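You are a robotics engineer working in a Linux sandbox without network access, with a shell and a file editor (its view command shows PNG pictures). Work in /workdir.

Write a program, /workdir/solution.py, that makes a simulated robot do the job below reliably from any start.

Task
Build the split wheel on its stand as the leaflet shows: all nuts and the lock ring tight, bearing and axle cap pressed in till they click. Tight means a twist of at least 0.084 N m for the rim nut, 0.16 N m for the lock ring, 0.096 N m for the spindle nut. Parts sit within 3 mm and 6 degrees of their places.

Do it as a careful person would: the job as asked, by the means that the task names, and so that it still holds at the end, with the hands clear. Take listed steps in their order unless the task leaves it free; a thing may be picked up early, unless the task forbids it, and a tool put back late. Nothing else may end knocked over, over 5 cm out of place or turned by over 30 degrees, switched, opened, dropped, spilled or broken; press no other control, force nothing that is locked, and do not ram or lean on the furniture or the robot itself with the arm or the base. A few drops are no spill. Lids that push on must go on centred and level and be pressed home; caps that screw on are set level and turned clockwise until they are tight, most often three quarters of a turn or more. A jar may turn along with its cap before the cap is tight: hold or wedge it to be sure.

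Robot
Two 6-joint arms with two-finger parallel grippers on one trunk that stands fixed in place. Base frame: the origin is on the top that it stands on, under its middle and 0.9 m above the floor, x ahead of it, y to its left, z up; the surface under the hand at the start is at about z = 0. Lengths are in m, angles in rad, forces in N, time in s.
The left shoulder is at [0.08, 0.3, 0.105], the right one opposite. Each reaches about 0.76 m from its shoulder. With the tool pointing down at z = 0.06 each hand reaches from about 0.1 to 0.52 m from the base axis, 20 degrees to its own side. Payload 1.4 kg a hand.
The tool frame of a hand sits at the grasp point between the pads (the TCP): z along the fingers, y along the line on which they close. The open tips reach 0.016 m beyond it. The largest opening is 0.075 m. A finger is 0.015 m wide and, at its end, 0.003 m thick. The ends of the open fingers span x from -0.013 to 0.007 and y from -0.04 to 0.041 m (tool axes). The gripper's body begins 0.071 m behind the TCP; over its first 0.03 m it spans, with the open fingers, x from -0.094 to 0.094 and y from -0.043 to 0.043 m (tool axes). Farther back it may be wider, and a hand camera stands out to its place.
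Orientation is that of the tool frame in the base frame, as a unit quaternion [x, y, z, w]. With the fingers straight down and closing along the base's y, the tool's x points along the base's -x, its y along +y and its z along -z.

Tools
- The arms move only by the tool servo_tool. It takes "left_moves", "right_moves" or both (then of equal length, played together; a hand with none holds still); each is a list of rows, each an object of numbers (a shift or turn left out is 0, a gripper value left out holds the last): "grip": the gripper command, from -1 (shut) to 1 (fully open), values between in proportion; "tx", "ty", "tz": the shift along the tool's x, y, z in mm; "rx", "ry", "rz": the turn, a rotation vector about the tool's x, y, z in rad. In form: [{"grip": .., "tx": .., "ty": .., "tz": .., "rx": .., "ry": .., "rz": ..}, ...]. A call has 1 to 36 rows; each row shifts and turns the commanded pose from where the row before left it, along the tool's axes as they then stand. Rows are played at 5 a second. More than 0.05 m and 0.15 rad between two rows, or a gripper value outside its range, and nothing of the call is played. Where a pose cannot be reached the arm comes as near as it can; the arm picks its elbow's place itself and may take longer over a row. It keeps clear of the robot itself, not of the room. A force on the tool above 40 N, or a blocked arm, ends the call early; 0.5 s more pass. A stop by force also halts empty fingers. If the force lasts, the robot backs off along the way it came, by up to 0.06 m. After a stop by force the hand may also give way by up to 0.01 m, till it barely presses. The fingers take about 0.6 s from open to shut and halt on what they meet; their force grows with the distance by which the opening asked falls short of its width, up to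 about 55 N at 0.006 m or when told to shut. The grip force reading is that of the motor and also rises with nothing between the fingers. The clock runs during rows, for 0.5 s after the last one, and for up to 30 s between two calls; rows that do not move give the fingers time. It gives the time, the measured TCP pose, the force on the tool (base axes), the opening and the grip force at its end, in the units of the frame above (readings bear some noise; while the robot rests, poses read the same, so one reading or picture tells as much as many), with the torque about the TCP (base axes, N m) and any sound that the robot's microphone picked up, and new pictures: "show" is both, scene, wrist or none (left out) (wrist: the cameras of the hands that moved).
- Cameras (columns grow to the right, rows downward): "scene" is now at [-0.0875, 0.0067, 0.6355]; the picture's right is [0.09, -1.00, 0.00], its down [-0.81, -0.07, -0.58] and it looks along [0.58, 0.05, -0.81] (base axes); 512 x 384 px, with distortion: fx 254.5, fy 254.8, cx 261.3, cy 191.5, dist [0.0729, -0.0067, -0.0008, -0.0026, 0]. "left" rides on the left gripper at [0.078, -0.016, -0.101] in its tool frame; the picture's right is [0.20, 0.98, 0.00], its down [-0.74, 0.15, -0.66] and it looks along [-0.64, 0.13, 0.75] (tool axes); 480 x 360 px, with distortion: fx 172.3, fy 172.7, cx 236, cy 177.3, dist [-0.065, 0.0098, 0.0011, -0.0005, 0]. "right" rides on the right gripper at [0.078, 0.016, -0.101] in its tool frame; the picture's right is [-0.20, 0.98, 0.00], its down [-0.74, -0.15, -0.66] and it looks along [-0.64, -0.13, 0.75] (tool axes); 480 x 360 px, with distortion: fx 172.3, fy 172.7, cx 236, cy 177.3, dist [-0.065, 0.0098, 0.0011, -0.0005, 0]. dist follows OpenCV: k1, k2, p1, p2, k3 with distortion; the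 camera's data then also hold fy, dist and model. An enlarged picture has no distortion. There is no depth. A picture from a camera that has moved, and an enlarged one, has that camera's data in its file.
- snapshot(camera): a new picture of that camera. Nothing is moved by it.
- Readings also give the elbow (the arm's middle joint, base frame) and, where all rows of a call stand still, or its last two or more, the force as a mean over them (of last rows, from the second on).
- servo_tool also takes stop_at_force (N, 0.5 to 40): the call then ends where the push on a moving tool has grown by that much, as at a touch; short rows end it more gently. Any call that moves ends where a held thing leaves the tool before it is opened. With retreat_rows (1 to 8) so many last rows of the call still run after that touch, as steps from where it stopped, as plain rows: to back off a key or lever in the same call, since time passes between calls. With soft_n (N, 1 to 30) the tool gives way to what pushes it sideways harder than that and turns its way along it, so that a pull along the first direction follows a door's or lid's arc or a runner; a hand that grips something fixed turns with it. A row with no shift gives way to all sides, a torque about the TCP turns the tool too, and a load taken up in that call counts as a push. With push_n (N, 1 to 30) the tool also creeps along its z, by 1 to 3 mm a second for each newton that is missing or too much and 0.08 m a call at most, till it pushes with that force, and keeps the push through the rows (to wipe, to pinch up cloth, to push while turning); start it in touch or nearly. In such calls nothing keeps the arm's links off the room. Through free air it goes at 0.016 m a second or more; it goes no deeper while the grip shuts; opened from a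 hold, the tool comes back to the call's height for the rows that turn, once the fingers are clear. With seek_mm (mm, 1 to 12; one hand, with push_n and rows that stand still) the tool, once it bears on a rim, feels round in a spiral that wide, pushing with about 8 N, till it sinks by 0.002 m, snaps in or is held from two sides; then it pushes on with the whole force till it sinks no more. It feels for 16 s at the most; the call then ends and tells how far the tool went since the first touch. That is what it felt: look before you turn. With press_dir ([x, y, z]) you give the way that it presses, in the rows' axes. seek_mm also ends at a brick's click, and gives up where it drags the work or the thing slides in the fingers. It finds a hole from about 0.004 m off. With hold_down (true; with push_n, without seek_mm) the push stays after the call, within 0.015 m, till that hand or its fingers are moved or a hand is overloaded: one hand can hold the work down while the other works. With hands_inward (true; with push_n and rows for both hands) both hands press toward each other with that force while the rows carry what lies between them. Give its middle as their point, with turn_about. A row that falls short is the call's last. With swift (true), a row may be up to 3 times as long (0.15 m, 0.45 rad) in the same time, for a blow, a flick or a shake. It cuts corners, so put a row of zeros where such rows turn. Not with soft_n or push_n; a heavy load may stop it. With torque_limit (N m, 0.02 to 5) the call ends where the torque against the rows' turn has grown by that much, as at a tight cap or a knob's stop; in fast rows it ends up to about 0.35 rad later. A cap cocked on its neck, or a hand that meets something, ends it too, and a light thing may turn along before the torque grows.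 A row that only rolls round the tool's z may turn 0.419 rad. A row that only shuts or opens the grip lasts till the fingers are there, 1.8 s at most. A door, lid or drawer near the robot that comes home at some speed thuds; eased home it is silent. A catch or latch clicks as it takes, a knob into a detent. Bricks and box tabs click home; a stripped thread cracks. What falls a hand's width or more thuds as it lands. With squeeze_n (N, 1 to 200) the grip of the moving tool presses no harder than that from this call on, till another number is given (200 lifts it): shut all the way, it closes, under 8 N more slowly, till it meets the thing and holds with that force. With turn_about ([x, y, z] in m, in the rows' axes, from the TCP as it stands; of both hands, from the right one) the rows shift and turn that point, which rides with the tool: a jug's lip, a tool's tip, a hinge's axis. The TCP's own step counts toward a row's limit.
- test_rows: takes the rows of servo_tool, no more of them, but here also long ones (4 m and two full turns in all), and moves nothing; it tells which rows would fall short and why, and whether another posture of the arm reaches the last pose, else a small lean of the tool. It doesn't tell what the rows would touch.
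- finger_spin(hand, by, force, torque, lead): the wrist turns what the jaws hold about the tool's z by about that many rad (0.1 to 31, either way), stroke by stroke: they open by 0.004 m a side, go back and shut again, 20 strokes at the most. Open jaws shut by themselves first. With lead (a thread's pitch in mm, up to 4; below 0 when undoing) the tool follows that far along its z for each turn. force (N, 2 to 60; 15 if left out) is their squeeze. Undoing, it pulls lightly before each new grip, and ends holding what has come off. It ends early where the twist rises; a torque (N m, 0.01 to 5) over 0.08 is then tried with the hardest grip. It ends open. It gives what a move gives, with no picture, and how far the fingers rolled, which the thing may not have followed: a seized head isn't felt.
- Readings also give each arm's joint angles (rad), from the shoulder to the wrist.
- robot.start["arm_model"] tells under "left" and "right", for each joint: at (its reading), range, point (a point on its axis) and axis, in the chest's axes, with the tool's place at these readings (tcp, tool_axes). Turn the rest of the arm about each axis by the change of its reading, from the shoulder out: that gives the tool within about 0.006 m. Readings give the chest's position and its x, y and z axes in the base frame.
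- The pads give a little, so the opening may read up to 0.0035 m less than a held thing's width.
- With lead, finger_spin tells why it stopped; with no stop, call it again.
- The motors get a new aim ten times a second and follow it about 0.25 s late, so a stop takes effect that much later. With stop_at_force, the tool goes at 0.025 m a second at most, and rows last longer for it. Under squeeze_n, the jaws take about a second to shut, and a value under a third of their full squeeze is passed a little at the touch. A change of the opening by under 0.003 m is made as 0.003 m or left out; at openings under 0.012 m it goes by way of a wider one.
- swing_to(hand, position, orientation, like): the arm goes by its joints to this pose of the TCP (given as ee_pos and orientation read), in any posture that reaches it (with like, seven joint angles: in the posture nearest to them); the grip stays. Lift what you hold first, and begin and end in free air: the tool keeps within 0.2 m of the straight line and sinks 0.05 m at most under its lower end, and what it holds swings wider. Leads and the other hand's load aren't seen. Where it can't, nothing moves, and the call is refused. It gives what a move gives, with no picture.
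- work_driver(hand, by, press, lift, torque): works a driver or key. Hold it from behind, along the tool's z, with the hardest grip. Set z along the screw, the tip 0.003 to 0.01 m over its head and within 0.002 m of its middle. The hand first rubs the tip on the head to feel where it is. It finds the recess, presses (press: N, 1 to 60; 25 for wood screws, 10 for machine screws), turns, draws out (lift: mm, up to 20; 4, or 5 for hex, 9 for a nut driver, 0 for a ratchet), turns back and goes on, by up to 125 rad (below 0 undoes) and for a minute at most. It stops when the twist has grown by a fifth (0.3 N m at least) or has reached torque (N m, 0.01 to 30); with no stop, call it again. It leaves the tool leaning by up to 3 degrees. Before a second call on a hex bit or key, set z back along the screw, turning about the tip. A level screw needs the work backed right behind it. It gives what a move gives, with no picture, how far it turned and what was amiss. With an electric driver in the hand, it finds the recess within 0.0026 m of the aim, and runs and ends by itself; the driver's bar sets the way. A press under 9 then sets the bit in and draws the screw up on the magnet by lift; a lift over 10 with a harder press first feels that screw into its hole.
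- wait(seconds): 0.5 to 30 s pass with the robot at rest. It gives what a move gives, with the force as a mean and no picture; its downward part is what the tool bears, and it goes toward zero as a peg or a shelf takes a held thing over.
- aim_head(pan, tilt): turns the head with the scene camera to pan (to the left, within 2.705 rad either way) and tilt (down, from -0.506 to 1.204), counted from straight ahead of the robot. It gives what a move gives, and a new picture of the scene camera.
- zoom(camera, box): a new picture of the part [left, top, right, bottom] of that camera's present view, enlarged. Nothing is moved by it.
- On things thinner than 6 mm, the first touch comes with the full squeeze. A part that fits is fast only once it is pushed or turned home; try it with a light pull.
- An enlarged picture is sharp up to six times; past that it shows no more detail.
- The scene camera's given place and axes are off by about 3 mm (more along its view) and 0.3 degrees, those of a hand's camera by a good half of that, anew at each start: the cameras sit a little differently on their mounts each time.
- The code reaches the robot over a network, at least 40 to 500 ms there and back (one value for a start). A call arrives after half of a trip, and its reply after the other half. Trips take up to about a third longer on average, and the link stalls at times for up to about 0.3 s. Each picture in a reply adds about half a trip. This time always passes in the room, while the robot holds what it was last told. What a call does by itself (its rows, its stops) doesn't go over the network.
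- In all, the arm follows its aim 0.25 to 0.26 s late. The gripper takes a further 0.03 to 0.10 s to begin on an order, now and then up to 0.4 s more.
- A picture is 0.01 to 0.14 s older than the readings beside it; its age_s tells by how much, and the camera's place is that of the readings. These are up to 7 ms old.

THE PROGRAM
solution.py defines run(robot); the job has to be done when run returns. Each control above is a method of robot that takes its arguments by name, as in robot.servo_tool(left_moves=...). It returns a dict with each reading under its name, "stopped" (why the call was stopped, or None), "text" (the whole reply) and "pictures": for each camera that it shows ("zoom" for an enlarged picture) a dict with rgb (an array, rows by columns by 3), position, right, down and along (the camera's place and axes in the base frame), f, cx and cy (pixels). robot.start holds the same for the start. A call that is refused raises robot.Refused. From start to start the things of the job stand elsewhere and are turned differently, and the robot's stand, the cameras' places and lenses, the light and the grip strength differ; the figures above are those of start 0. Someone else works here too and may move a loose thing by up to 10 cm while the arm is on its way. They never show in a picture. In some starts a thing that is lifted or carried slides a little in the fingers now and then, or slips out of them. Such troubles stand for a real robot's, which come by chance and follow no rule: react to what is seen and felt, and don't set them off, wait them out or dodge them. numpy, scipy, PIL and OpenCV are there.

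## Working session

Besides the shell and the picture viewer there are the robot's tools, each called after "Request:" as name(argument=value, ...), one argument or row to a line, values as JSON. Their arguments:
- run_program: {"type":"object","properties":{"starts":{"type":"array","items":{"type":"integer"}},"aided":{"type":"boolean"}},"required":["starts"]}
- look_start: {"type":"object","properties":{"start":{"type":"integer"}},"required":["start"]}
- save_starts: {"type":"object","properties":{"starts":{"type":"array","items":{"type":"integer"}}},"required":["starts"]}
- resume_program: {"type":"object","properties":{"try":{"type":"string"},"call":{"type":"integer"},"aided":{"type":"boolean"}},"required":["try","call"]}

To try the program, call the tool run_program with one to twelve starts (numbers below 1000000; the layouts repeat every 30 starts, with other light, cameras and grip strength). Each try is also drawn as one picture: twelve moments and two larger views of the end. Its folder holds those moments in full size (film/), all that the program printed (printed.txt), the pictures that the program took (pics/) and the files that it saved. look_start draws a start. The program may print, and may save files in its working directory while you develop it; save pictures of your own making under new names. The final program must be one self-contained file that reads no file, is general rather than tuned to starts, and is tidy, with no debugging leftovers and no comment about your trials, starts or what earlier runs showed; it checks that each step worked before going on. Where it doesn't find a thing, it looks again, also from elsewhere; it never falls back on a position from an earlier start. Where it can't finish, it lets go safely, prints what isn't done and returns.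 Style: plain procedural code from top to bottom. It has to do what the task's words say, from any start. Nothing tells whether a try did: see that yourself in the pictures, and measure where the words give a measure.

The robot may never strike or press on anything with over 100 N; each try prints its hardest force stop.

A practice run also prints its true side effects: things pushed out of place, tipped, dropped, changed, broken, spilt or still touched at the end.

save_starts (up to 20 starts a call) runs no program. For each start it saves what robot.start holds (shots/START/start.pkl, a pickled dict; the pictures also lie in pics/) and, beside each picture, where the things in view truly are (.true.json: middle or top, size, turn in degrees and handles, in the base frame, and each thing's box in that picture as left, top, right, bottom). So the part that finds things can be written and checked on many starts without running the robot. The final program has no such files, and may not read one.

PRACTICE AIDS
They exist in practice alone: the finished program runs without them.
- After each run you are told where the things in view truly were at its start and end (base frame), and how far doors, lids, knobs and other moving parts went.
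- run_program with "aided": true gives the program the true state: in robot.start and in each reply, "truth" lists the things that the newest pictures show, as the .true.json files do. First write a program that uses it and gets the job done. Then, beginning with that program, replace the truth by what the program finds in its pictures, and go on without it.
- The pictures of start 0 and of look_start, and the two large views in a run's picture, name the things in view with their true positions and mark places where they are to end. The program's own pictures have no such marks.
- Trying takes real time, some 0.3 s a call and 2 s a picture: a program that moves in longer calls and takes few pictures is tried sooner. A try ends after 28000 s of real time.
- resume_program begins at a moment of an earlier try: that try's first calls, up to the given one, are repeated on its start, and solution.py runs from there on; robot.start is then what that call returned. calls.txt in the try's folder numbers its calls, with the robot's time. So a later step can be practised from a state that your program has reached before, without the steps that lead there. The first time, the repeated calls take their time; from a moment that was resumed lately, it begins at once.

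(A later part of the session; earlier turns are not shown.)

```bash
cd /workdir && cat src/e_move.py src/f_survey.py
```

```text
# ---------------------------------------------------------------- keeping clear of things

def arm_balls(arm, chain, tool):
    """Centres and radii of balls that hold the camera, the wrist and the forearm."""
    stalk = np.linspace(arm.mount[:3, 3], np.array([-20, 0, -115]) * MM, 7)
    wrist = np.array([(-44, 0, z) for z in (-100, -130, -160, -185)]) * MM
    centres = [carried(tool, np.vstack([stalk, wrist])), carried(chain[3], arm.points[4:5]),
               carried(chain[2], np.linspace(arm.points[2], arm.points[3], 5))]
    return np.concatenate(centres, 1), np.array([17] + [9] * 6 + [33] * 4 + [46] * 6) * MM


def box_distance(box, points):
    beyond = np.abs(carried(inverse(box.pose), points)) - box.size / 2
    return length(np.maximum(beyond, 0)) + np.minimum(beyond.max(-1), 0)


def upper_arm_distance(arm, chain, points):
    """How far rows of points lie from the upper arm in rows of postures."""
    shoulder, elbow = (carried(chain[1], arm.points[k:k + 1]) for k in (1, 2))
    bone = elbow - shoulder
    share = np.clip(((points - shoulder) * bone).sum(-1) / length(bone) ** 2, 0, 1)
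    return length(points - shoulder - share[..., None] * bone) - (58 - 21 * share) * MM - arm.girth


def part_distance(parts, points, radii=0.0):
    """For each row of points, the distance of the nearest to any of the parts, up to 30 mm."""
    radii = np.broadcast_to(radii, points.shape[:2])
    gaps = np.full(points.shape[:2], 30 * MM)
    for kind, T in solids_of(parts):
        reach = radius_of(kind) + height_of(kind) * np.sin(lean(T)) + 30 * MM + radii
        near = (np.abs(points[..., 0] - T[0, 3]) < reach) & (np.abs(points[..., 1] - T[1, 3]) < reach)
        gaps[near] = np.minimum(gaps[near], distance_to(kind, carried(inverse(T), points[near])) - radii[near])
    return gaps.min(1)


def floor_under(world, points):
    """The height at each point's x and y of the table, the board or what is fixed or fitted on it."""
    board = world.board
    over_board = (np.abs(carried(inverse(board.pose), points)[..., :2]) < board.size[:2] / 2).all(-1)
    floor = over_board * board.size[2]
    for kind, T in solids_of([part for part in world.parts if part.state in ("fixed", "placed")]):
        solid = section_of(kind) <= 0
        tops = np.where(solid.any(0), (len(solid) - 81 - np.argmax(solid[::-1], 0)) / 4000 + T[2, 3], 0)
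        floor = np.maximum(floor, tops[np.minimum(length(points[..., :2] - T[:2, 3]) * 4000, len(tops) - 1).astype(int)])
    return floor


def load_of(arm):
    return carried(arm.grip, surface_points(arm.held.kind)) if arm.held else np.zeros((0, 3))


def clearance(world, arm, q, width, ignore=(), loaded=False):
    """How far the arm, if loaded with what it holds, stays from everything, for rows of joint angles."""
    chain, tool = links(arm, q, arm.errors)
    hand = np.vstack([hand_points(width)] + [load_of(arm)] * loaded)
    balls, radii = arm_balls(arm, chain, tool)
    points, radii = np.concatenate([carried(tool, hand), balls], 1), np.r_[np.zeros(len(hand)), radii]
    table, trunk = points[..., 2], length(points[..., :2]) - 80 * MM
    fixed = np.minimum.reduce([table, trunk] + [box_distance(box, points) for box in world.boxes]) - radii
    own = (upper_arm_distance(arm, chain, points) - radii)[:, :-5]
    return np.minimum.reduce([fixed.min(1), own.min(1), part_distance(standing(world, ignore), points, radii)])


# ---------------------------------------------------------------- moving

def rows_through(start, aims, swift):
    """The poses that lead through the aims in steps that one row may make."""
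    poses = [start]
    for aim in aims:
        before, step = poses[-1], difference(aim, poses[-1])
        count = int(max(length(step[:3]) / 0.048, length(step[3:]) / 0.145) / (3 if swift else 1)) + 1
        poses += [nudged(before, step * k / count) for k in range(1, count + 1)]
    return poses[1:]


def play(world, arm, aims, opening=None, **options):
    """Commands the poses, a row each. Returns why that ended early, or None."""
    aims, arm.parked = rows_through(arm.aim, aims, options.get("swift")), False
    for first in range(0, len(aims), 36):
        batch, rows = aims[first:first + 36], []
        for before, after in zip([arm.aim] + batch, batch):
            step = difference(inverse(before) @ after, np.eye(4)) / [MM, MM, MM, 1, 1, 1]
            rows.append(dict(zip(("tx", "ty", "tz", "rx", "ry", "rz"), step.tolist())))
        if opening is not None:
            rows[0]["grip"] = float(np.clip(2 * opening / OPENING - 1, -1, 1))
        reply = ask(world, "servo_tool", **{arm.name + "_moves": rows}, **options)
        note_readings(arm, reply)
        stop = reply["stopped"] or ("the pose was out of reach" if "out of reach" in reply["text"] else None)
        arm.aim, arm.lead = (arm.reading, np.zeros(6)) if stop else (batch[-1], arm.lead)
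        arm.girth += 8 * MM * ("meet the robot" in reply["text"])
        if arm.held and ("left the tool" in str(stop) or arm.width < 5 * MM):
            arm.held.pose, arm.held.state = held_pose(arm), "lost"
            arm.held = None
            raise Setback("it slipped out of the fingers")
        if stop:
            return stop
    return None


def follow(world, arm, aims, opening=None):
    """As play, for a way on which nothing should stop the arm."""
    stop = play(world, arm, aims, opening)
    if stop:
        raise Setback(stop)


def within_reach(arm, T, margin=0.05):
    """Joint angles for the pose, leaned outward about the fingertips as far as the wrist needs; or None."""
    across, tips = unit(np.cross(T[:3, 3] - arm.points[0], UP)), carried(T, TIP * UP[None])[0]
    leans = np.r_[0:4:0.4, 4:50:4] * DEG
    q, room = joints_for(arm, turned_about(tips, leans[:, None] * across) @ T)
    return q[np.argmax(room > margin)] if (room > margin).any() else None


def joints_to(arm, target):
    """The joint angles that bring the tool to a true pose near the present one."""
    q = within_reach(arm, nudged(target, -arm.play), 0.015)
    if q is None:
        raise Setback("the pose is out of reach")
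    return q


def aims_for(arm, q):
    return list(links(arm, np.clip(q + arm.lead, arm.limits[:, 0] + 0.005, arm.limits[:, 1] - 0.005))[1])


def eased(start, end, pace):
    """Poses along a straight line, at most pace apart and ever closer toward the end."""
    step = difference(end, start)
    whole = max(length(step[:3]), length(step[3:]) * pace / 0.1, 0.1 * MM)
    left = np.r_[0, np.cumsum(np.minimum(0.7 * MM * 2.0 ** np.arange(200), pace))]
    return [nudged(start, step * (1 - rest / whole)) for rest in left[left < whole][::-1]]


def move(world, arm, target, pace=8 * MM, opening=None, run_up=False):
    """Takes the tool along a straight line to a true pose, at so much a row.

    A run-up first backs every joint off the same way, so that friction and play end the same each time.
    """
    q, aims = joints_to(arm, target), [arm.aim]
    if run_up:
        back = joint_steps(arm, *links(arm, q), np.r_[9 * MM * UP, 0, 0, 0][None])[0]
        back[[0, 4, 5]] = 0.9 * DEG
        aims += eased(arm.aim, aims_for(arm, q + back)[0], pace)
    follow(world, arm, aims[1:] + eased(aims[-1], aims_for(arm, q)[0], pace), opening)


def trim(arm):
    """Notes how far the command must lead the joints; for use in free air.

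    An empty hand keeps close to its command, so there a large gap means that a stop has changed the command.
    """
    gap = difference(arm.aim, arm.reading)
    if not arm.held and (length(gap[:3]) > 9 * MM or length(gap[3:]) > 2.5 * DEG):
        arm.aim, gap = arm.reading, np.zeros(6)
    arm.lead = joint_steps(arm, *links(arm, arm.q), gap[None])[0]


def withdraw(world, arm):
    """Lifts the hand straight up till it and its load are clear of everything."""
    targets = [raised(tool_pose(arm), height) for height in np.arange(16, 130, 8) * MM]
    reached = [(T, q) for T in targets if (q := within_reach(arm, T, 0.03)) is not None]
    if reached:
        gaps = clearance(world, arm, np.array([q for _, q in reached]), arm.width, loaded=True)
        move(world, arm, reached[np.argmax(np.minimum(gaps, 12 * MM))][0])


def lengths_along(arm, q):
    """The distance covered up to each row of joint angles, with 0.1 rad of turning counted as 33 mm."""
    tools = links(arm, q)[1]
    steps = difference(tools[1:], tools[:-1])
    return np.r_[0, np.cumsum(np.maximum(length(steps[:, :3]), 0.33 * length(steps[:, 3:])))]


def resampled(q, lengths, at):
    return np.stack([np.interp(at, lengths, column) for column in q.T], 1)


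def paced(distance, pace):
    """How far to have gone after each row: speeding up to the pace, and slowing down toward the end."""
    steps = np.zeros(1)
    while steps.sum() <= distance:
        rows = np.arange(len(steps) + 1)
        steps = np.minimum(np.minimum(9 + 11 * rows, 3 + 8 * rows[::-1]) * MM, pace)
    return np.cumsum(steps) * distance / steps.sum()


def way_up(arm, T, height):
    """Joint angles half way up from a pose to a height, and at that height ever nearer to the shoulder."""
    rise, inward = max(height - T[2, 3], 0) * UP, unit((arm.points[0] - T[:3, 3]) * [1, 1, 0])
    return [within_reach(arm, pose(share * rise + pull * inward) @ T)
            for share, pull in ((0.5, 0), (1, 0), (1, 0.05), (1, 0.1))]


def find_route(world, arm, target, width):
    """The shortest of some arches to the target that keeps well clear, else the clearest; or None.

    A route is given as joint angles for each row. Longer ones pass over any loose part, wherever it
    may have been put meanwhile.
    """
    here, end = tool_pose(arm), within_reach(arm, target, 0.03)
    if end is None:
        return None
    routes = []
    for height in np.arange(0.085 if length((target - here)[:2, 3]) > 0.03 else 0.035, 0.28, 0.025):
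        up, down = way_up(arm, here, height), way_up(arm, target, height)
        for k in range(1, 4):
            stops = [arm.q, up[0], up[k], down[k], down[0], end]
            if all(q is not None for q in stops):
                q = np.vstack([np.linspace(a, b, 12) for a, b in zip(stops, stops[1:])])
                routes.append((q, lengths_along(arm, q)))
    first, last = clearance(world, arm, np.array([arm.q, end]), width, loaded=True)
    best, least = None, -np.inf
    for q, lengths in sorted(routes, key=lambda route: route[1][-1]):
        q = resampled(q, lengths, np.r_[0, paced(lengths[-1], (40 if arm.held else 46) * MM)])
        lengths = lengths_along(arm, q)
        at = np.linspace(0, lengths[-1], int(lengths[-1] / (12 * MM)) + 2)
        needed = np.minimum.reduce([first + 0.25 * at - 2 * MM, last + 0.25 * at[::-1] - 2 * MM,
                                    np.full(len(at), (16 if arm.calibrated else 28) * MM)])
        gaps = clearance(world, arm, resampled(q, lengths, at), width, loaded=True)
        spare = (gaps - needed).min()
        if spare > 0:
            return q[1:]
        if spare > least + MM and gaps.min() > min(first, last, 6 * MM) - 2 * MM:
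            best, least = q[1:], spare
    return best


def travel(world, arm, target, opening=None):
    """Takes the tool through free air to a true pose."""
    route = find_route(world, arm, target, max(arm.width, opening or 0))
    if route is None:
        raise Setback("there is no free way for the arm")
    arm.play, arm.lead = np.zeros(6), arm.lead * bool(arm.held)
    follow(world, arm, aims_for(arm, route), opening)


def pointing_down(position, yaw, pitch):
    """A tool pose. With a pitch the fingers point away from the camera's side."""
    return pose(position, yaw * UP) @ pose(turn=(0, np.pi - pitch, 0))


def park(world, arm):
    """Takes the hand out to its own side, away from the kit and out of the scene camera's view of it."""
    if not arm.parked:
        side = np.sign(arm.points[0, 1])
        travel(world, arm, pointing_down((0.17, 0.47 * side, 0.17), side, 0.15), OPENING)
        arm.parked = True


# ---------------------------------------------------------------- finding things

def overview(tiles, eye):
    """The tiles joined into one view, as if the scene camera looked straight down, at about 0.6 mm a pixel."""
    camera = pose(eye, (np.pi, 0, 0)) @ about_z(np.pi / 2)
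    f, size = eye[2] / (0.6 * MM), (1900, 900)
    centre = np.array([0.57 - eye[1], 0.62 - eye[0]]) / (0.6 * MM)
    total, weight = np.zeros((3,) + size[::-1], np.float32), np.full(size[::-1], 1e-9, np.float32)
    for tile in tiles:
        feather = np.float32(np.outer(*(np.hanning(n) for n in tile["rgb"].shape[:2]))) ** 2
        warp = (np.array([[f, 0, centre[0]], [0, f, centre[1]], [0, 0, 1]])
                @ (inverse(camera) @ camera_pose(tile))[:3, :3]
                @ inverse(np.array([[tile["f"], 0, tile["cx"]], [0, tile["f"], tile["cy"]], [0, 0, 1]])))
        share = cv2.warpPerspective(feather, warp, size)
        for plane, colour in zip(total, cv2.split(tile["rgb"])):
            plane += share * cv2.warpPerspective(colour, warp, size, None, cv2.INTER_CUBIC, cv2.BORDER_REPLICATE)
        weight += share
    total = cv2.merge([cv2.convertScaleAbs(plane / weight) for plane in total])
    return view_of(dict(rgb=total, f=f, cx=centre[0], cy=centre[1]), camera)


def scene_view(world, pan):
    """Parks both hands and surveys all that they can reach."""
    for arm in world.arms:
        park(world, arm)
    lens = ask(world, "aim_head", pan=pan, tilt=1.0)["pictures"]["scene"]
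    square = grid_of([-0.105, 0.105], [-0.105, 0.105])
    boxes = [zoom_box(lens, camera_pose(lens), middle + square, 86)
             for middle in grid_of([0.2, 0.4], np.linspace(-0.4, 0.4, 5))]
    view = overview([ask(world, "zoom", camera="scene", box=box)["pictures"]["zoom"] for box in boxes], lens["position"])
    view.pose = world.scene_error @ view.pose
    view.viewer, view.gain = viewer_at(view.pose, spread()), world.scene_gain
    return view


def line_points(a, b):
    return np.linspace(a, b, 42)[1:-1], np.tile(unit(b - a), (40, 1))


def blueness_of(view):
    """The view with only the blue of the board left in it, which shadows don't change."""
    blueness = view.rgb[..., 2] / (view.rgb[..., 0] + np.float32(5))
    blueness = 900 * (np.clip(blueness / np.median(blueness[blueness > 0.5]), 1, 1.25) - 1)
    blue = view_of(dict(rgb=np.uint8(blueness), f=view.f, cx=view.centre[0], cy=view.centre[1]), view.pose)
    blue.rgb, blue.tones = view.rgb, blue.tones[..., None]
    return blue


def find_board(world, view):
    """Finds the kit's board by its four sides, and corrects the view so that the board lies level on the table.

    Returns whether it was found.
    """
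    corners = np.array([(1, 1, 1), (-1, 1, 1), (-1, -1, 1), (1, -1, 1)]) * BOARD_SIZE / 2
    board = fit_of("board", None, spread(6, 8, 0.3, 1))
    board.points, board.tangents = map(np.vstack, zip(*map(line_points, corners, np.roll(corners, 1, 0))))
    middles, best = grid_of(np.arange(0.18, 0.45, 0.004), np.arange(-0.18, 0.18, 0.004)), -1.0
    top, maps = BOARD_SIZE[2] * UP, blurred_edges(view, 3.5)
    shifts = np.float32(project(view, middles + top) - project(view, top[None]))
    for yaw in np.arange(-20, 20.1, 0.8) * DEG:
        board.pose = pose(top / 2, yaw * UP)
        pixels, normals = (np.float32(a[::2]).reshape(4, -1, 2) for a in edge_pixels(view, *edges_in_place([board])))
        scores = np.sqrt(edge_support(maps, pixels + shifts[:, None, None], normals)).sum(1)
        if scores.max() > best:
            best, board.expected = scores.max(), pose(middles[np.argmax(scores)]) @ board.pose
    board.pose = board.expected
    refine(blueness_of(view), view.viewer, [board], (24, 18, 12, 8, 5, 3))
    refine(view, view.viewer, [board], (2, 2))
    if board.match < 0.4:
        return False
    world.board = Thing(pose=pose(np.r_[board.pose[:2, 3], top[2] / 2], heading(board.pose) * UP), size=BOARD_SIZE)
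    correction = world.board.pose @ inverse(board.pose)
    view.pose = view.viewer.pose = correction @ view.pose
    world.scene_error = correction @ world.scene_error
    return True


def find_leaflet(world, view):
    """Boxes that the arms keep out of: the leaflet, which leans back behind the board, and the room beyond it."""
    foot = world.board.pose @ pose((BOARD_SIZE[0] / 2 + 5 * MM, 0, -BOARD_SIZE[2] / 2), (0, LEAFLET_LEAN, 0))
    sides = [line_points(np.array([0, y, 0.01]), np.array([0, y, 0.09])) for y in (-LEAFLET_SIZE[1] / 2, LEAFLET_SIZE[1] / 2)]
    points, tangents = map(np.array, zip(*sides))
    places = grid_of([0.0], np.arange(-0.3, 0.3, 0.002))
    edges = edge_pixels(view, carried(foot, points + places[:, None, None]), tangents @ foot[:3, :3].T)
    scores = edge_support(blurred_edges(view, 3), *edges).min(1)
    middle, width = (places[np.argmax(scores)], LEAFLET_SIZE[1] + 0.02) if scores.max() > 0.15 else (0.0, 1.0)
    return [Thing(pose=foot @ pose(middle + LEAFLET_SIZE[2] / 2 * UP), size=np.array([0.01, width, LEAFLET_SIZE[2]])),
            Thing(pose=foot @ pose((0.1, 0, 0.15)), size=np.array([0.1, 1.0, 0.4]))]


def colour_gain(world, view, otherwise):
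    """The factors that give the board its known colour in this view, if enough of it shows."""
    spots = (grid_of(*[np.linspace(-0.46, 0.46, n) for n in (15, 50)]) + UP / 2) * BOARD_SIZE
    spots = carried(world.board.pose, spots)
    spots = spots[in_view(view, spots)]
    spots = spots[~hidden(spots, view.viewer, solids_of(standing(world)))]
    samples = np.float32(view.rgb[pixel_index(project(view, spots), view.rgb.shape[:2])])
    samples = samples[samples[:, 2] > samples[:, 0] * 1.1]
    return np.float32(BOARD_COLOUR / (np.median(samples, 0) + 1)) if len(samples) > 25 else otherwise


def likeness(view, kind):
    """For each pixel, from 0 to 1, how like the part's colour it is."""
    own, strips = np.float32(SHAPES[kind]["colour"]) + 6, []
    own_hue = own / own.sum()
    for tones in np.array_split(view.tones, 8):
        rgb = (tones ** 2 - 10) * view.gain + 6
        light = rgb @ np.ones(3, np.float32)
        apart = (rgb / light[..., None] - own_hue) ** 2 @ np.ones(3, np.float32)
        strips.append(np.exp(-apart / (0.04 + 0.45 * length(own_hue - 1 / 3)) ** 2) * (light < 2.2 * own.sum()))
    return np.vstack(strips)


def floor_for(world, kind, points):
    """What the part would lie on at the points: a small one may also have fallen on the wheel."""
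    return floor_under(world, points) if radius_of(kind) < 30 * MM else np.full(len(points), BOARD_SIZE[2])


def off_board(world, points):
    """How far the points lie beside the board."""
    return length(np.maximum(np.abs(carried(inverse(world.board.pose), points)[:, :2]) - BOARD_SIZE[:2] / 2, 0))


def likely_spots(world, view, kind, colour):
    """Where the part's middle may be, going by its colour and by the circles of its upper side; the best first."""
    radius, body = radius_of(kind), body_points(kind, 16)
    step = np.clip(radius / 3, 2 * MM, 6 * MM)
    feet = grid_of(np.arange(0.08, 0.55, step), np.arange(-0.58, 0.58, step))
    feet[:, 2] = floor_for(world, kind, feet)
    feet = feet[in_view(view, feet + body.mean(0)) & (off_board(world, feet) < 0.1)]
    scores = np.mean([colour[pixel_index(project(view, feet + point), colour.shape)] for point in body], 0)
    feet, scores, spots, least = feet[scores > 0.1], scores[scores > 0.1], [], 0.0
    if len(feet):
        points, tangents = outline(kind, 10 * UP, radius / 3)
        maps = blurred_edges(view, max(np.median(step * view.f / length(feet - view.pose[:3, 3])) / 2, 1.2))
        scores = np.sqrt(scores) * np.concatenate([edge_support(maps, *edge_pixels(view, some[:, None] + points, tangents))
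                                                   for some in np.array_split(feet, len(feet) // 2000 + 1)])
        scores *= np.where(off_board(world, feet) > 0, 0.6, 1.0)
    while len(spots) < (4 if radius > 30 * MM else 20) and (scores > least).any():
        foot, score = feet[np.argmax(scores)], scores.max()
        scores[length(feet - foot) < radius] = 0
        behind_leaflet = box_distance(world.leaflet, np.linspace(foot, view.pose[:3, 3], 200)).min() < 0
        covered = behind_leaflet or hidden(foot + body, view.viewer, solids_of(standing(world))).all()
        if not covered and not is_taken(world, foot + body):
            spots.append(foot + height_of(kind) / 2 * UP)
            least = max(least, 0.3 * score)
    return spots


def is_taken(world, body):
    """Whether the points of a part's body run into the parts that are known."""
    gaps = part_distance(standing(world), body[:, None])
    return gaps.min() < -1.5 * MM or (gaps < 0).mean() > 0.3


def resting(world, view, kind, spot, turn, rise=0.0):
    """The pose in which the part, so turned and so far over the floor, has its middle in line with the spot."""
    eye, T = view.pose[:3, 3], pose(spot) @ turn @ pose(-height_of(kind) / 2 * UP)
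    floor = np.median(floor_for(world, kind, carried(T, body_points(kind, 16))))
    lift = floor + rise - carried(T, surface_points(kind))[:, 2].min()
    return pose((eye - spot) * lift / (eye[2] - spot[2])) @ T


def tumbles(kind):
    """The turns in which a small part may lie after a fall."""
    if radius_of(kind) > 30 * MM or height_of(kind) < 6 * MM:
        return []
    sided = SHAPES[kind].get("sided", False)
    on_side = pose(turn=(0, np.pi / 2, 0)) @ about_z(30 * DEG)
    return [about_z(k * 30 * DEG) @ on_side for k in range(12 if sided else 6)] + [pose(turn=(0, np.pi, 0))] * sided


def try_pose(world, view, colour, kind, T, doubt):
    """Fits the part to the view from a guess, and gives the fit a score of up to 1."""
    fit, others, margin = fit_of(kind, T, doubt, free=True), standing(world), 3 * np.sqrt(doubt[0, 0]) + 2 * MM
    near = box_about(T @ pose(-margin * UP), 1.1 * radius_of(kind) + margin, height_of(kind) + 2 * margin)
    lay_on(cropped(view, near), view.viewer, [fit], others)
    body = carried(fit.pose, body_points(kind, 60))
    shown = body[in_view(view, body)]
    fit.score = 0.0
    twin = any(part.kind == kind and length((part.pose - fit.pose)[:3, 3]) < radius_of(kind) for part in others)
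    if fit.count >= 20 and fit.shown > 0.3 and len(shown) and not twin and not is_taken(world, body):
        fit.score = fit.match * min(0.3 + 1.6 * colour[pixel_index(project(view, shown), colour.shape)].mean(), 1)
    return fit


def shoulder_for(kind):
    """How high the part's peg holds it."""
    return height_of(SHAPES[kind]["peg"]) - 3 * MM


def settle(world, view, colour, kind, T):
    """The pose of a part that was seen about T: on a peg if a pin shows in its hole. A new peg is noted."""
    peg_kind, middle = SHAPES[kind]["peg"], carried(T, height_of(kind) / 2 * UP[None])
    if floor_under(world, middle)[0] != BOARD_SIZE[2] or lean(T) > 10 * DEG:
        return T
    pin = pixel_index(project(view, middle[0] + height_of(kind) / 2 * UP), colour.shape)
    rise = shoulder_for(kind) * (likeness(view, peg_kind)[pin] > 0.4)
    T = try_pose(world, view, colour, kind, resting(world, view, kind, middle[0], np.eye(4), rise), spread(1)).pose
    if rise:
        world.parts.append(Thing(kind=peg_kind, pose=raised(T, -rise), state="fixed", doubt=spread(0.5, 0.1)))
    return T


def find_part(world, view, part, nests=()):
    """Searches the view for a lost part: in the poses given as nests, standing anywhere, fallen over or leaning.

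    Returns whether it was found.
    """
    kind, turn, pegged = part.kind, period_of(part.kind) / DEG / 4, "peg" in SHAPES[part.kind]
    colour, size = likeness(view, kind), max(radius_of(kind), height_of(kind)) / MM
    spots, upright = likely_spots(world, view, kind, colour), spread(np.clip(size / 8, 1.2, 3), 0.02, 0, turn)
    guesses = [(T, spread(1, 1.5, 0, turn), 0) for T in nests]
    guesses += [(resting(world, view, kind, spot, np.eye(4), rise), upright, 0)
                for spot in spots for rise in ([shoulder_for(kind), 0] if pegged else [0])]
    guesses += [(T, spread(1.5, 3, 6, turn), 0.08) for T in nests]
    guesses += [(resting(world, view, kind, spot, tumble), spread(size / 4, 0.3, 0, 10), 0.1)
                for spot in spots[:4] for tumble in tumbles(kind)]
    guesses += [(resting(world, view, kind, spot, tumble, 2 * MM), spread(size / 5, 2, 12, 10), 0.15)
                for spot in spots[:2] for tumble in [np.eye(4)] + tumbles(kind)]
    best, score = None, 0.55
    for T, doubt, handicap in guesses:
        if score < 0.8 - handicap:
            fit = try_pose(world, view, colour, kind, T, doubt)
            fit.score -= handicap + 0.1 * (off_board(world, fit.pose[None, :3, 3])[0] > 0)
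            best, score = (fit, fit.score) if fit.score > score else (best, score)
    if best and lean(best.pose) > 30 * DEG:
        fit = try_pose(world, view, colour, kind, best.pose, spread(size / 8, 2.5, 12, 5))
        best = fit if fit.score > best.score + 0.2 else best
    if best:
        part.pose = settle(world, view, colour, kind, best.pose) if pegged else best.pose
        part.state, part.doubt = ("fixed", spread()) if part is world.hub else ("loose", spread(0.4, 0.1, 0, 1))
    return best is not None


def survey(world):
    """Maps the board, the leaflet and the kit, looking again while something is missing."""
    for pan in (0, 0.25, -0.25):
        view = scene_view(world, pan)
        if find_board(world, view):
            view.gain = world.scene_gain = colour_gain(world, view, world.scene_gain)
            world.leaflet, beyond = find_leaflet(world, view)
            world.boxes = [world.board, world.leaflet, beyond]
            missing = [part for part in world.parts if part.state == "lost"]
            if all([find_part(world, view, part) for part in missing]):
                return
    if world.hub.state == "lost":
        raise Setback("the kit's board with the hub is not in sight")
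```

```bash
cd /workdir && cat src/g_plan.py src/h_work.py
```

```text
# ---------------------------------------------------------------- choosing grasps

YAW_STEP = 15 * DEG
YAWS = np.arange(24) * YAW_STEP


def grasp_pose(kind, yaw, pitch, side=1):
    """The tool's pose in the part's frame."""
    T = pointing_down((0, 0, 0), 0, pitch)
    T[:3, 3] = (-carried(T, PINCH[None])[0, 0], side * GRASPS[kind].get("aside", 0) * MM,
                GRASPS[kind]["tips"] * MM - carried(T, finger_ends(0))[:, 2].min())
    return about_z(yaw) @ T


def opening_for(kind, spare):
    return min((GRASPS[kind]["across"] + spare) * MM, OPENING)


def hover_height(part):
    return 22 * MM + max(height_of(part.kind) - GRASPS[part.kind]["tips"] * MM - 8 * MM, 0)


def grasps_on(world, part, pitch, side):
    """For each of the yaws: the tool's pose on the part, whether the part can be held so, and whether the
    fingertips have to feel for the floor. A part that has fallen over is taken across its middle."""
    kind, frame, axis = part.kind, part.pose, part.pose[:3, 2]
    every = 4 if period_of(kind) == 60 * DEG else 1
    if lean(part.pose) > 30 * DEG:
        middle = carried(part.pose, height_of(kind) / 2 * UP[None])[0]
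        frame = pose(middle - (GRASPS[kind]["tips"] + 4) * MM * UP, np.arctan2(axis[1], axis[0]) * UP)
        every = 12 if lean(part.pose) < 150 * DEG else 1
    poses = frame @ np.array([grasp_pose(kind, yaw, pitch, side) for yaw in YAWS])
    ends = carried(poses, np.vstack([finger_ends(opening_for(kind, spare)) for spare in (2, 8, 14)]))
    short = np.maximum(floor_under(world, ends) - ends[..., 2], 0).max(1)
    poses[:, 2, 3] += short
    feels = short > 0.2 * MM
    return poses, (np.arange(24) % every == 0) & (short < 3.2 * MM) & ~(feels & (abs(pitch) > 11 * DEG)), feels


def pose_costs(world, arm, poses, rise, width, ignore, allowed=True):
    """What it costs to come down by rise to each of the tool poses; infinite where that can't be done."""
    costs = np.where(allowed, np.zeros(len(poses)), np.inf)
    for height in (0, 4 * MM, rise / 2, rise):
        open_to = np.isfinite(costs)
        if not open_to.any():
            break
        q, room = joints_for(arm, raised(poses[open_to], height))
        gap, reached = np.full(len(q), -1.0), room > (-0.08 if height else -0.04)
        if reached.any():
            gap[reached] = clearance(world, arm, q[reached], width, ignore)
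        cost = np.exp(-room.clip(-0.1) / 0.06) + 0.05 * q[:, 5] ** 2 + (height > 0) * 6 * np.exp(-gap.clip(0) / 0.0025)
        costs[open_to] += np.where(gap > (2 * MM if height else -0.5 * MM), cost, np.inf)
    return costs


def view_costs(world, arm, poses, rise, width, ignore):
    """What it costs that things stand between the camera and the fingertips' goal, on the way down by rise."""
    spots, gaps = carried(poses, (TIP - 4 * MM) * UP[None]), []
    for height in (0, rise):
        eyes = carried(raised(poses, height), arm.mount[None, :3, 3])
        line = spots + np.linspace(0, 1, 30)[:, None] * (eyes - spots)
        between_fingers = length((line - spots)[..., :2]) < width / 2 + 5 * MM
        gaps.append(part_distance(standing(world, ignore), np.where(between_fingers[..., None], eyes, line)))
    return 10 * np.clip((5 * MM - np.min(gaps, 0)) / (6 * MM), 0, 1)


def change_cost(world, arm):
    return (arm is not world.arm) + (not arm.calibrated)


def ways_to_take(world, part, pitches):
    """Yields for each pitch, arm and side that will do: the grasps of all yaws in the part's frame, and their costs."""
    for pitch in np.array(pitches) * DEG:
        for side in (1, -1) if "aside" in GRASPS[part.kind] else (1,):
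            poses, allowed, feels = grasps_on(world, part, pitch, side)
            for arm in world.arms:
                descent = (world, arm, poses, hover_height(part), opening_for(part.kind, 14), [part])
                costs = pose_costs(*descent, allowed)
                if np.isfinite(costs).any():
                    yield Thing(arm=arm, pitch=pitch, grasps=inverse(part.pose) @ poses, feels=feels,
                                costs=costs + view_costs(*descent) + change_cost(world, arm))


def better_plan(best, way, costs):
    k = np.argmin(costs)
    if costs[k] >= (best.cost if best else np.inf):
        return best
    return Thing(cost=costs[k], arm=way.arm, grasp=way.grasps[k], feels=way.feels[k])


def over_sweep(costs, steps):
    """The worst of the costs met in turning clockwise from each yaw by so many steps."""
    return np.max([np.roll(costs, k) for k in range(steps + 1)], 0)


def place_costs(world, arm, part, place, grasp, spare=0.0):
    """For each of the yaws, what it costs to set the part on its place with this grasp, and to start its thread."""
    height = max(place.drop, place.rest) + spare
    poses = np.array([raised(place.pose, height) @ about_z(yaw) @ grasp for yaw in YAWS])
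    descent = (world, arm, poses, place.rise - height, opening_for(part.kind, 7), [part])
    return over_sweep(pose_costs(*descent) + view_costs(*descent), round(place.first_turn / YAW_STEP))


def plan_carry(world, part, place):
    """The best arm and grasp to bring a part that stands upright to its place; or None."""
    best, turns = None, np.arange(0, 24, round(place.period / YAW_STEP))
    for way in ways_to_take(world, part, (0, 10, 16, 22, 28, 35, 42)):
        if 4 * way.pitch + way.costs.min() < (best.cost if best else np.inf):
            k = np.argmin(way.costs)
            put = np.roll(place_costs(world, way.arm, part, place, way.grasps[k]), k)
            best = better_plan(best, way, way.costs + 4 * way.pitch + put[(np.arange(24)[:, None] + turns) % 24].min(1))
    return best


def plan_goal(world, arm, place):
    """The pose on its place that is best for the part as it is now held."""
    costs = place_costs(world, arm, arm.held, place, inverse(arm.grip), 2.5 * MM)[::round(place.period / YAW_STEP)]
    if not np.isfinite(costs).any():
        raise Setback("its place can't be reached with this grip")
    return place.pose @ about_z(np.argmin(costs) * place.period)


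def plan_lift(world, part):
    """The best arm and grasp to lift a part, however it lies, so that it can be stood up; or None."""
    best = None
    for way in ways_to_take(world, part, (0, 10, -10, 20, -20, 28, -28, 35, -35, 42)):
        down = -way.grasps[:, 2, 2]
        slant = np.arccos(np.clip(down if "sided" in SHAPES[part.kind] else np.abs(down), -1, 1))
        best = better_plan(best, way, way.costs + 25 * slant)
    return best


def free_spots(world, kind):
    """Some places on the board with room for the part and the fingers, and what each costs."""
    reach = np.maximum(BOARD_SIZE[:2] / 2 - radius_of(kind) - 20 * MM, MM)
    spots = carried(world.board.pose, grid_of(*[np.arange(-r, r, 0.006) for r in reach]) + BOARD_SIZE[2] / 2 * UP)
    from_hub = length((spots - world.hub.pose[:3, 3])[:, :2])
    room = [length((spots - part.pose[:3, 3])[:, :2]) - radius_of(part.kind) for part in standing(world)]
    room = np.min(room + [from_hub - radius_of("tyre") - 10 * MM], 0) - radius_of(kind)
    costs, best = 6 * from_hub - 200 * np.minimum(room, 25 * MM), []
    for k in np.argsort(costs):
        if len(best) < 6 and room[k] > MM and all(length(spots[k] - spots[other]) > 0.04 for other in best):
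            best.append(k)
    if not best:
        raise Setback("there is no room to put it down")
    return spots[best], costs[best]


def plan_rest(world, arm):
    """The pose in which to let the held part go on a free spot, as nearly upright as the arm allows."""
    kind = arm.held.kind
    if "sided" not in SHAPES[kind] and arm.grip[2, 2] > 0:
        arm.grip = arm.anchor = flipped(kind, arm.grip)
    grasp, (spots, spot_costs) = inverse(arm.grip), free_spots(world, kind)
    for tilt in np.arange(0, 125, 5) * DEG:
        T = pose(turn=tilt * unit(np.cross(grasp[:3, 2], -UP)))
        lowest = np.vstack([carried(T, surface_points(kind)), carried(T @ grasp, finger_ends(arm.width))])[:, 2].min()
        rests = np.array([pose(spot + (0.3 * MM - lowest) * UP, yaw * UP) @ T for spot in spots for yaw in YAWS])
        costs = pose_costs(world, arm, rests @ grasp, 25 * MM, opening_for(kind, 7), [])
        if np.isfinite(costs).any():
            return rests[np.argmin(costs + spot_costs.repeat(len(YAWS)))]
    raise Setback("there is no room to put it down")


def stroke_pose(place, height, yaw, pitch):
    """The tool's pose for turning a nut that is so high over its seat, with the fingertips clear of the seat."""
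    return pose(place.pose[:3, 3] + max(height, 0.7 * MM) * UP) @ grasp_pose(place.kind, yaw, pitch)


def plan_strokes(world, nut, place):
    """The arm, the pitch and the yaws between which the nut is best turned, with one step to spare at each end."""
    best = None
    for pitch in np.array([0, 8, 16, 24]) * DEG:
        poses = np.array([stroke_pose(place, 1.5 * MM, yaw, pitch) for yaw in YAWS])
        for arm in world.arms:
            costs = pose_costs(world, arm, poses, place.rise, opening_for(nut.kind, 12), [nut])
            for steps in (12, 8, 4):
                total = over_sweep(costs, steps + 2) + 10 * pitch + 100 / steps + 5 * change_cost(world, arm)
                if total.min() < (best.cost if best else np.inf):
                    first = YAWS[np.argmin(total)] - YAW_STEP
                    best = Thing(cost=total.min(), arm=arm, pitch=pitch, first=first, last=first - steps * YAW_STEP)
    if best is None:
        raise Setback("there is no room to turn it")
    return best


def plan_press(world, part, place):
    """The arm, and its tool's pose about the middle of the part's top, for pressing on it with the two fingertips."""
    best, least = None, np.inf
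    for pitch in np.array([2, 6, 10, 15, 20, 26]) * DEG:
        T = pointing_down((0, 0, 0), 0, pitch)
        ends = carried(T, finger_ends(0))
        T[:3, 3] = -ends[np.argmin(ends[:, 2])] * [min(pitch / (6 * DEG), 1), 0, 1]
        poses = np.array([about_z(yaw) @ T for yaw in YAWS])
        for arm in world.arms:
            costs = pose_costs(world, arm, pose(top_of(part, place)) @ poses, 12 * MM, place.press,
                               [part] + [world.hub] * (place.press == 0))
            costs += 6 * pitch + 15 * length((place.pose[:3, 3] - arm.points[1])[:2]) + change_cost(world, arm) / 2
            if costs.min() < least:
                best, least = (arm, poses[np.argmin(costs)]), costs.min()
    if best is None:
        raise Setback("there is no room to press it")
    return best


def top_of(part, place):
    return np.r_[place.pose[:2, 3], part.pose[2, 3] + height_of(part.kind)]


def height_over(T, place):
    return T[2, 3] - place.pose[2, 3]


# ---------------------------------------------------------------- getting ready and searching

def look_from_afar(world, arm, point, turn=0.0):
    """Looks about a point from a safe distance, with the wrist rolled by about that much. Returns the view."""
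    sight = unit(TIP * UP - arm.mount[:3, 3])
    ways = np.array([(yaw, pitch * DEG, distance) for yaw in YAWS for pitch in (0, 12, 24) for distance in (0.11, 0.15)])
    poses = np.array([pointing_down(point, yaw, pitch) @ pose(-TIP * UP - distance * sight) for yaw, pitch, distance in ways])
    q, room = joints_for(arm, poses)
    usable = (room > 0.08) & (clearance(world, arm, q, arm.width) > 29 * MM)
    if not usable.any():
        raise Setback("there is no place to look from")
    costs = np.abs(q[:, 5] - turn) + ways @ [0, 0.5, 5]
    travel(world, arm, poses[np.argmin(np.where(usable, costs, np.inf))])
    view = look(world, arm, about=box_about(pose(point - 20 * MM * UP), 85 * MM, 30 * MM))
    view.gain = arm.gain = colour_gain(world, view, arm.gain)
    return view


def call_up(world, arm):
    """Makes this arm the one at work: parks the other, and calibrates this one if that is still to do."""
    for other in world.arms:
        if other is not arm:
            park(world, other)
    world.arm, turns, good_looks = arm, [0.5, -0.5, 0, 1.1, -1.1], 0
    while not arm.calibrated:
        if not turns:
            raise Setback(f"the {arm.name} hand can't find its bearings")
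        arm.mount_known = arm.mount_known or calibrate_mount(world, arm)
        good_looks += look_from_afar(world, arm, world.hub.pose[:3, 3] + 50 * MM * UP, turns.pop(0)).placed
        arm.calibrated = good_looks >= 2


def approach(world, arm, target, work, opening):
    """Takes an empty hand to a pose near its work, with a look from afar first where the arm is not well known."""
    call_up(world, arm)
    q = joints_for(arm, target)[0][0]
    if np.trace(tool_doubt(arm, q)[:3, :3]) > (4.5 * MM) ** 2:
        look_from_afar(world, arm, work[:3, 3], q[5])
    travel(world, arm, target, opening)


def search_views(world, part):
    """Yields views in which a lost part may show: from where the hand is, from the head, then from all round."""
    part.searches += 1
    if part.pose is not None and part.searches % 2 and not world.arm.parked:
        under = np.r_[part.pose[:2, 3], floor_under(world, part.pose[None, :3, 3])]
        yield look(world, world.arm, about=box_about(pose(under), radius_of(part.kind) + 45 * MM, 20 * MM))
    yield scene_view(world, 0)
    round_the_wheel = [(0, 0, 0.05), (0.08, 0.08, 0), (0.08, -0.08, 0), (-0.09, 0, 0)]
    along_the_board = [(0, y, 0) for y in (0.16, -0.16, 0.3, -0.3)]
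    for point in world.hub.pose[:3, 3] + np.array(round_the_wheel + along_the_board):
        arm = min(world.arms, key=lambda arm: length(arm.points[0] - point))
        call_up(world, arm)
        for turn in (1.3, -1.3):
            yield look_from_afar(world, arm, point, turn)


def locate(world, part, place):
    """Looks for a lost part, also on its place, on its way down to it and on its pegs. Returns whether it was found."""
    nests = [raised(place.pose, height) for height in [place.rest, *place.gates]]
    nests += [raised(p.pose, shoulder_for(part.kind)) for p in world.parts if p.kind == SHAPES[part.kind].get("peg")]
    return any(find_part(world, view, part, nests) for view in search_views(world, part))


def see(world, arm, part, doubt, least=100):
    """Looks at a part, which counts as lost if it does not show."""
    if not look(world, arm, part, doubt, least=least).seen:
        part.state = "lost"
        raise Setback("it is not where it was")


def is_at(arm, T, tolerance):
    """Whether the tool is at the pose, within so many mm along its axes."""
    miss = difference(T, tool_pose(arm))
    return (np.abs(miss[:3] @ T[:3, :3]) < np.array(tolerance) * MM).all() and length(miss[3:]) < 4 * DEG


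def home_in(world, arm, part, doubt, target, tolerance):
    """Moves the empty hand till a look at the part shows it at the pose target()."""
    for attempt in range(4):
        if part.state == "loose":
            see(world, arm, part, doubt)
        else:
            look(world, arm, part, doubt)
        if is_at(arm, target(), tolerance) or attempt == 3:
            return
        trim(arm)
        move(world, arm, target(), run_up=(tool_pose(arm) - target())[2, 3] < 8 * MM)


# ---------------------------------------------------------------- picking and placing

def take(world, part, plan):
    """Picks the part up as planned."""
    arm, kind, planned, hover = plan.arm, part.kind, part.pose, hover_height(part)
    above, askew = raised(planned @ plan.grasp, hover), is_askew(planned)
    approach(world, arm, above, planned, opening_for(kind, 14))
    see(world, arm, part, doubt_of(part, 3, 0.3 + askew, 3 * askew, 6), least=160)
    if length((part.pose - planned)[:3, 3]) > 8 * MM:
        raise Setback("it has been moved")
    trim(arm)
    move(world, arm, part.pose @ plan.grasp)
    home_in(world, arm, part, doubt_of(part, 0.7, 0.2, askew, 2), lambda: part.pose @ plan.grasp, (2, 2.5, 1.5))
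    if plan.feels:
        follow(world, arm, eased(arm.aim, raised(arm.aim, -3 * MM), 2 * MM))
    play(world, arm, [arm.aim], 0, squeeze_n=GRASPS[kind].get("squeeze", 200))
    if not -4 * MM < arm.width - GRASPS[kind]["across"] * MM < 2.5 * MM:
        part.state = "lost"
        raise Setback("the fingers did not get hold of it")
    grip = inverse(plan.grasp)
    arm.grip = arm.anchor = nudged(grip, difference(inverse(tool_pose(arm)) @ part.pose, grip) * [1, 0, 1, 0, 1, 0])
    arm.held, part.state = part, "held"
    move(world, arm, raised(tool_pose(arm), hover + 5 * MM), 6 * MM)
    trim(arm)
    height = held_pose(arm)[2, 3] - tool_pose(arm)[2, 3]
    look(world, arm)
    if plan.feels:
        correct_height(arm, tool_pose(arm)[2, 3] + height)


def let_go(world, arm, state, T):
    """Opens the fingers, so that the part comes to lie at the pose, and lifts them clear of it."""
    part, opening = arm.held, max(opening_for(arm.held.kind, 7), arm.width + 7 * MM)
    arm.held, arm.lead, part.state, part.pose = None, np.zeros(6), state, T
    part.doubt = doubt_of(part, 0.35, 0.3, 0.2, 1)
    move(world, arm, tool_pose(arm), opening=opening)
    if arm.width < opening - 3 * MM:
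        play(world, arm, [arm.aim], opening)
    withdraw(world, arm)


def set_down(world, arm):
    """Stands the held part on a free spot of the board."""
    rest = plan_rest(world, arm)
    travel(world, arm, raised(rest, 25 * MM) @ inverse(arm.grip))
    for height in (8 * MM, -1.5 * MM):
        look(world, arm, least=160)
        trim(arm)
        move(world, arm, raised(rest, height) @ inverse(arm.grip), 4 * MM)
    let_go(world, arm, "loose", pose(np.r_[held_pose(arm)[:2, 3], BOARD_SIZE[2]], heading(rest) * UP))


def held_target(arm, place, height):
    """Where the held part is to be, this high over its place, with the tool turned as little as can be."""
    turn = wrapped(heading(held_pose(arm)) - heading(place.pose))
    return raised(place.pose, height) @ about_z(turn - wrapped(turn, place.period) * (place.period > YAW_STEP))


def miss_at(world, arm, place, height):
    """Looks at the held part over its place, and returns the step that would bring it to that height there."""
    look(world, arm, about=box_about(raised(place.pose, height - 15 * MM), max(radius_of(place.kind), 20 * MM), 15 * MM))
    return difference(held_target(arm, place, height), held_pose(arm))


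def line_up(world, arm, place, height, tolerance):
    """Brings the held part over its place in free air, looking till it is there."""
    for attempt in range(5):
        miss, allowed = miss_at(world, arm, place, height), tolerance * (1 + attempt / 4)
        trim(arm)
        if attempt == 4 or (length(miss[:2]) < allowed and abs(miss[2]) < 2.5 * MM and length(miss[3:]) < 40 * allowed):
            return
        move(world, arm, held_target(arm, place, height) @ inverse(arm.grip), run_up=miss[2] > -8 * MM)


def feel_round(world, arm, shift, radius):
    """Shifts the command and leads it round in a spiral, twisting the held part to and fro."""
    aims = []
    for k in range(1, 21):
        size, angle = radius * min(k / 10, 1, (20 - k) / 2), k * np.pi / 4
        step = shift * min(k / 3, 1) + size * np.r_[np.cos(angle), np.sin(angle), 0, 0, 0, 15 * np.sin(angle / 2)]
        aims.append(nudged(arm.aim @ arm.grip, step) @ inverse(arm.grip))
    follow(world, arm, aims)


def has_sunk(arm, miss, slack):
    """Whether the held part, which misses its aim by this step, is on the axis and within the slack of its height.

    Its distance from the camera is taken from where the line of sight passes that axis.
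    """
    sight = sight_to_load(arm)
    left = miss[:3] - sight * (miss[:2] @ sight[:2]) / (sight[:2] @ sight[:2] + 0.15)
    return -left[2] < slack and length(left[:2]) < 2.5 * MM


def sink_to(world, arm, place, height, slack, radii):
    """Lowers the held part to a height, feeling for the way where it catches. Returns whether it came near enough."""
    move(world, arm, held_target(arm, place, height) @ inverse(arm.grip), 5 * MM)
    for radius in radii:
        miss = miss_at(world, arm, place, height)
        if has_sunk(arm, miss, slack):
            return True
        feel_round(world, arm, np.r_[miss[:2], np.clip(-miss[2] - 4.5 * MM, -1.5 * MM, 3 * MM), miss[3:]], radius * MM)
    return has_sunk(arm, miss_at(world, arm, place, height), slack)


def thread_on(world, arm, place, gate):
    """Takes the held part down through a tight entry."""
    for attempt in range(4):
        line_up(world, arm, place, gate + 3.5 * MM, 0.8 * MM)
        if sink_to(world, arm, place, gate - 7 * MM, 3.7 * MM, [4 + attempt]):
            return
        correct_height(arm, place.pose[2, 3] + gate)
        move(world, arm, held_target(arm, place, gate + 9 * MM) @ inverse(arm.grip))
    raise Setback("it does not go on")


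def deliver(world, arm, place):
    """Carries the held part to the wheel and lets it go on its place; a nut is first given a short turn."""
    place.clicks = world.clicks
    travel(world, arm, raised(plan_goal(world, arm, place), place.rise) @ inverse(arm.grip))
    if place.rise > place.gates[0] + 10 * MM:
        line_up(world, arm, place, place.rise, 2 * MM)
    for gate in place.gates:
        thread_on(world, arm, place, gate)
    height, slack = (place.drop, 4 * MM) if place.drop else (place.rest - 2.5 * MM, 5 * MM)
    if place.gates[-1] - height > 9.5 * MM and not sink_to(world, arm, place, height, slack, [2.5, 4]):
        raise Setback("it does not go down to its place")
    if place.first_turn:
        start = raised(tool_pose(arm), -1.5 * MM)
        swing(world, arm, start, place, -place.first_turn, 0.14, torque_limit=place.twist)
    let_go(world, arm, "placed", held_target(arm, place, place.rest))


def sits(part, place):
    """Whether the part lies on its place, though it may still have to be screwed or pressed home."""
    off = (part.pose - place.pose)[:3, 3]
    return length(off[:2]) < 2.5 * MM and -2.5 * MM < off[2] < place.rest + 2.5 * MM and lean(part.pose) < 5 * DEG
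```

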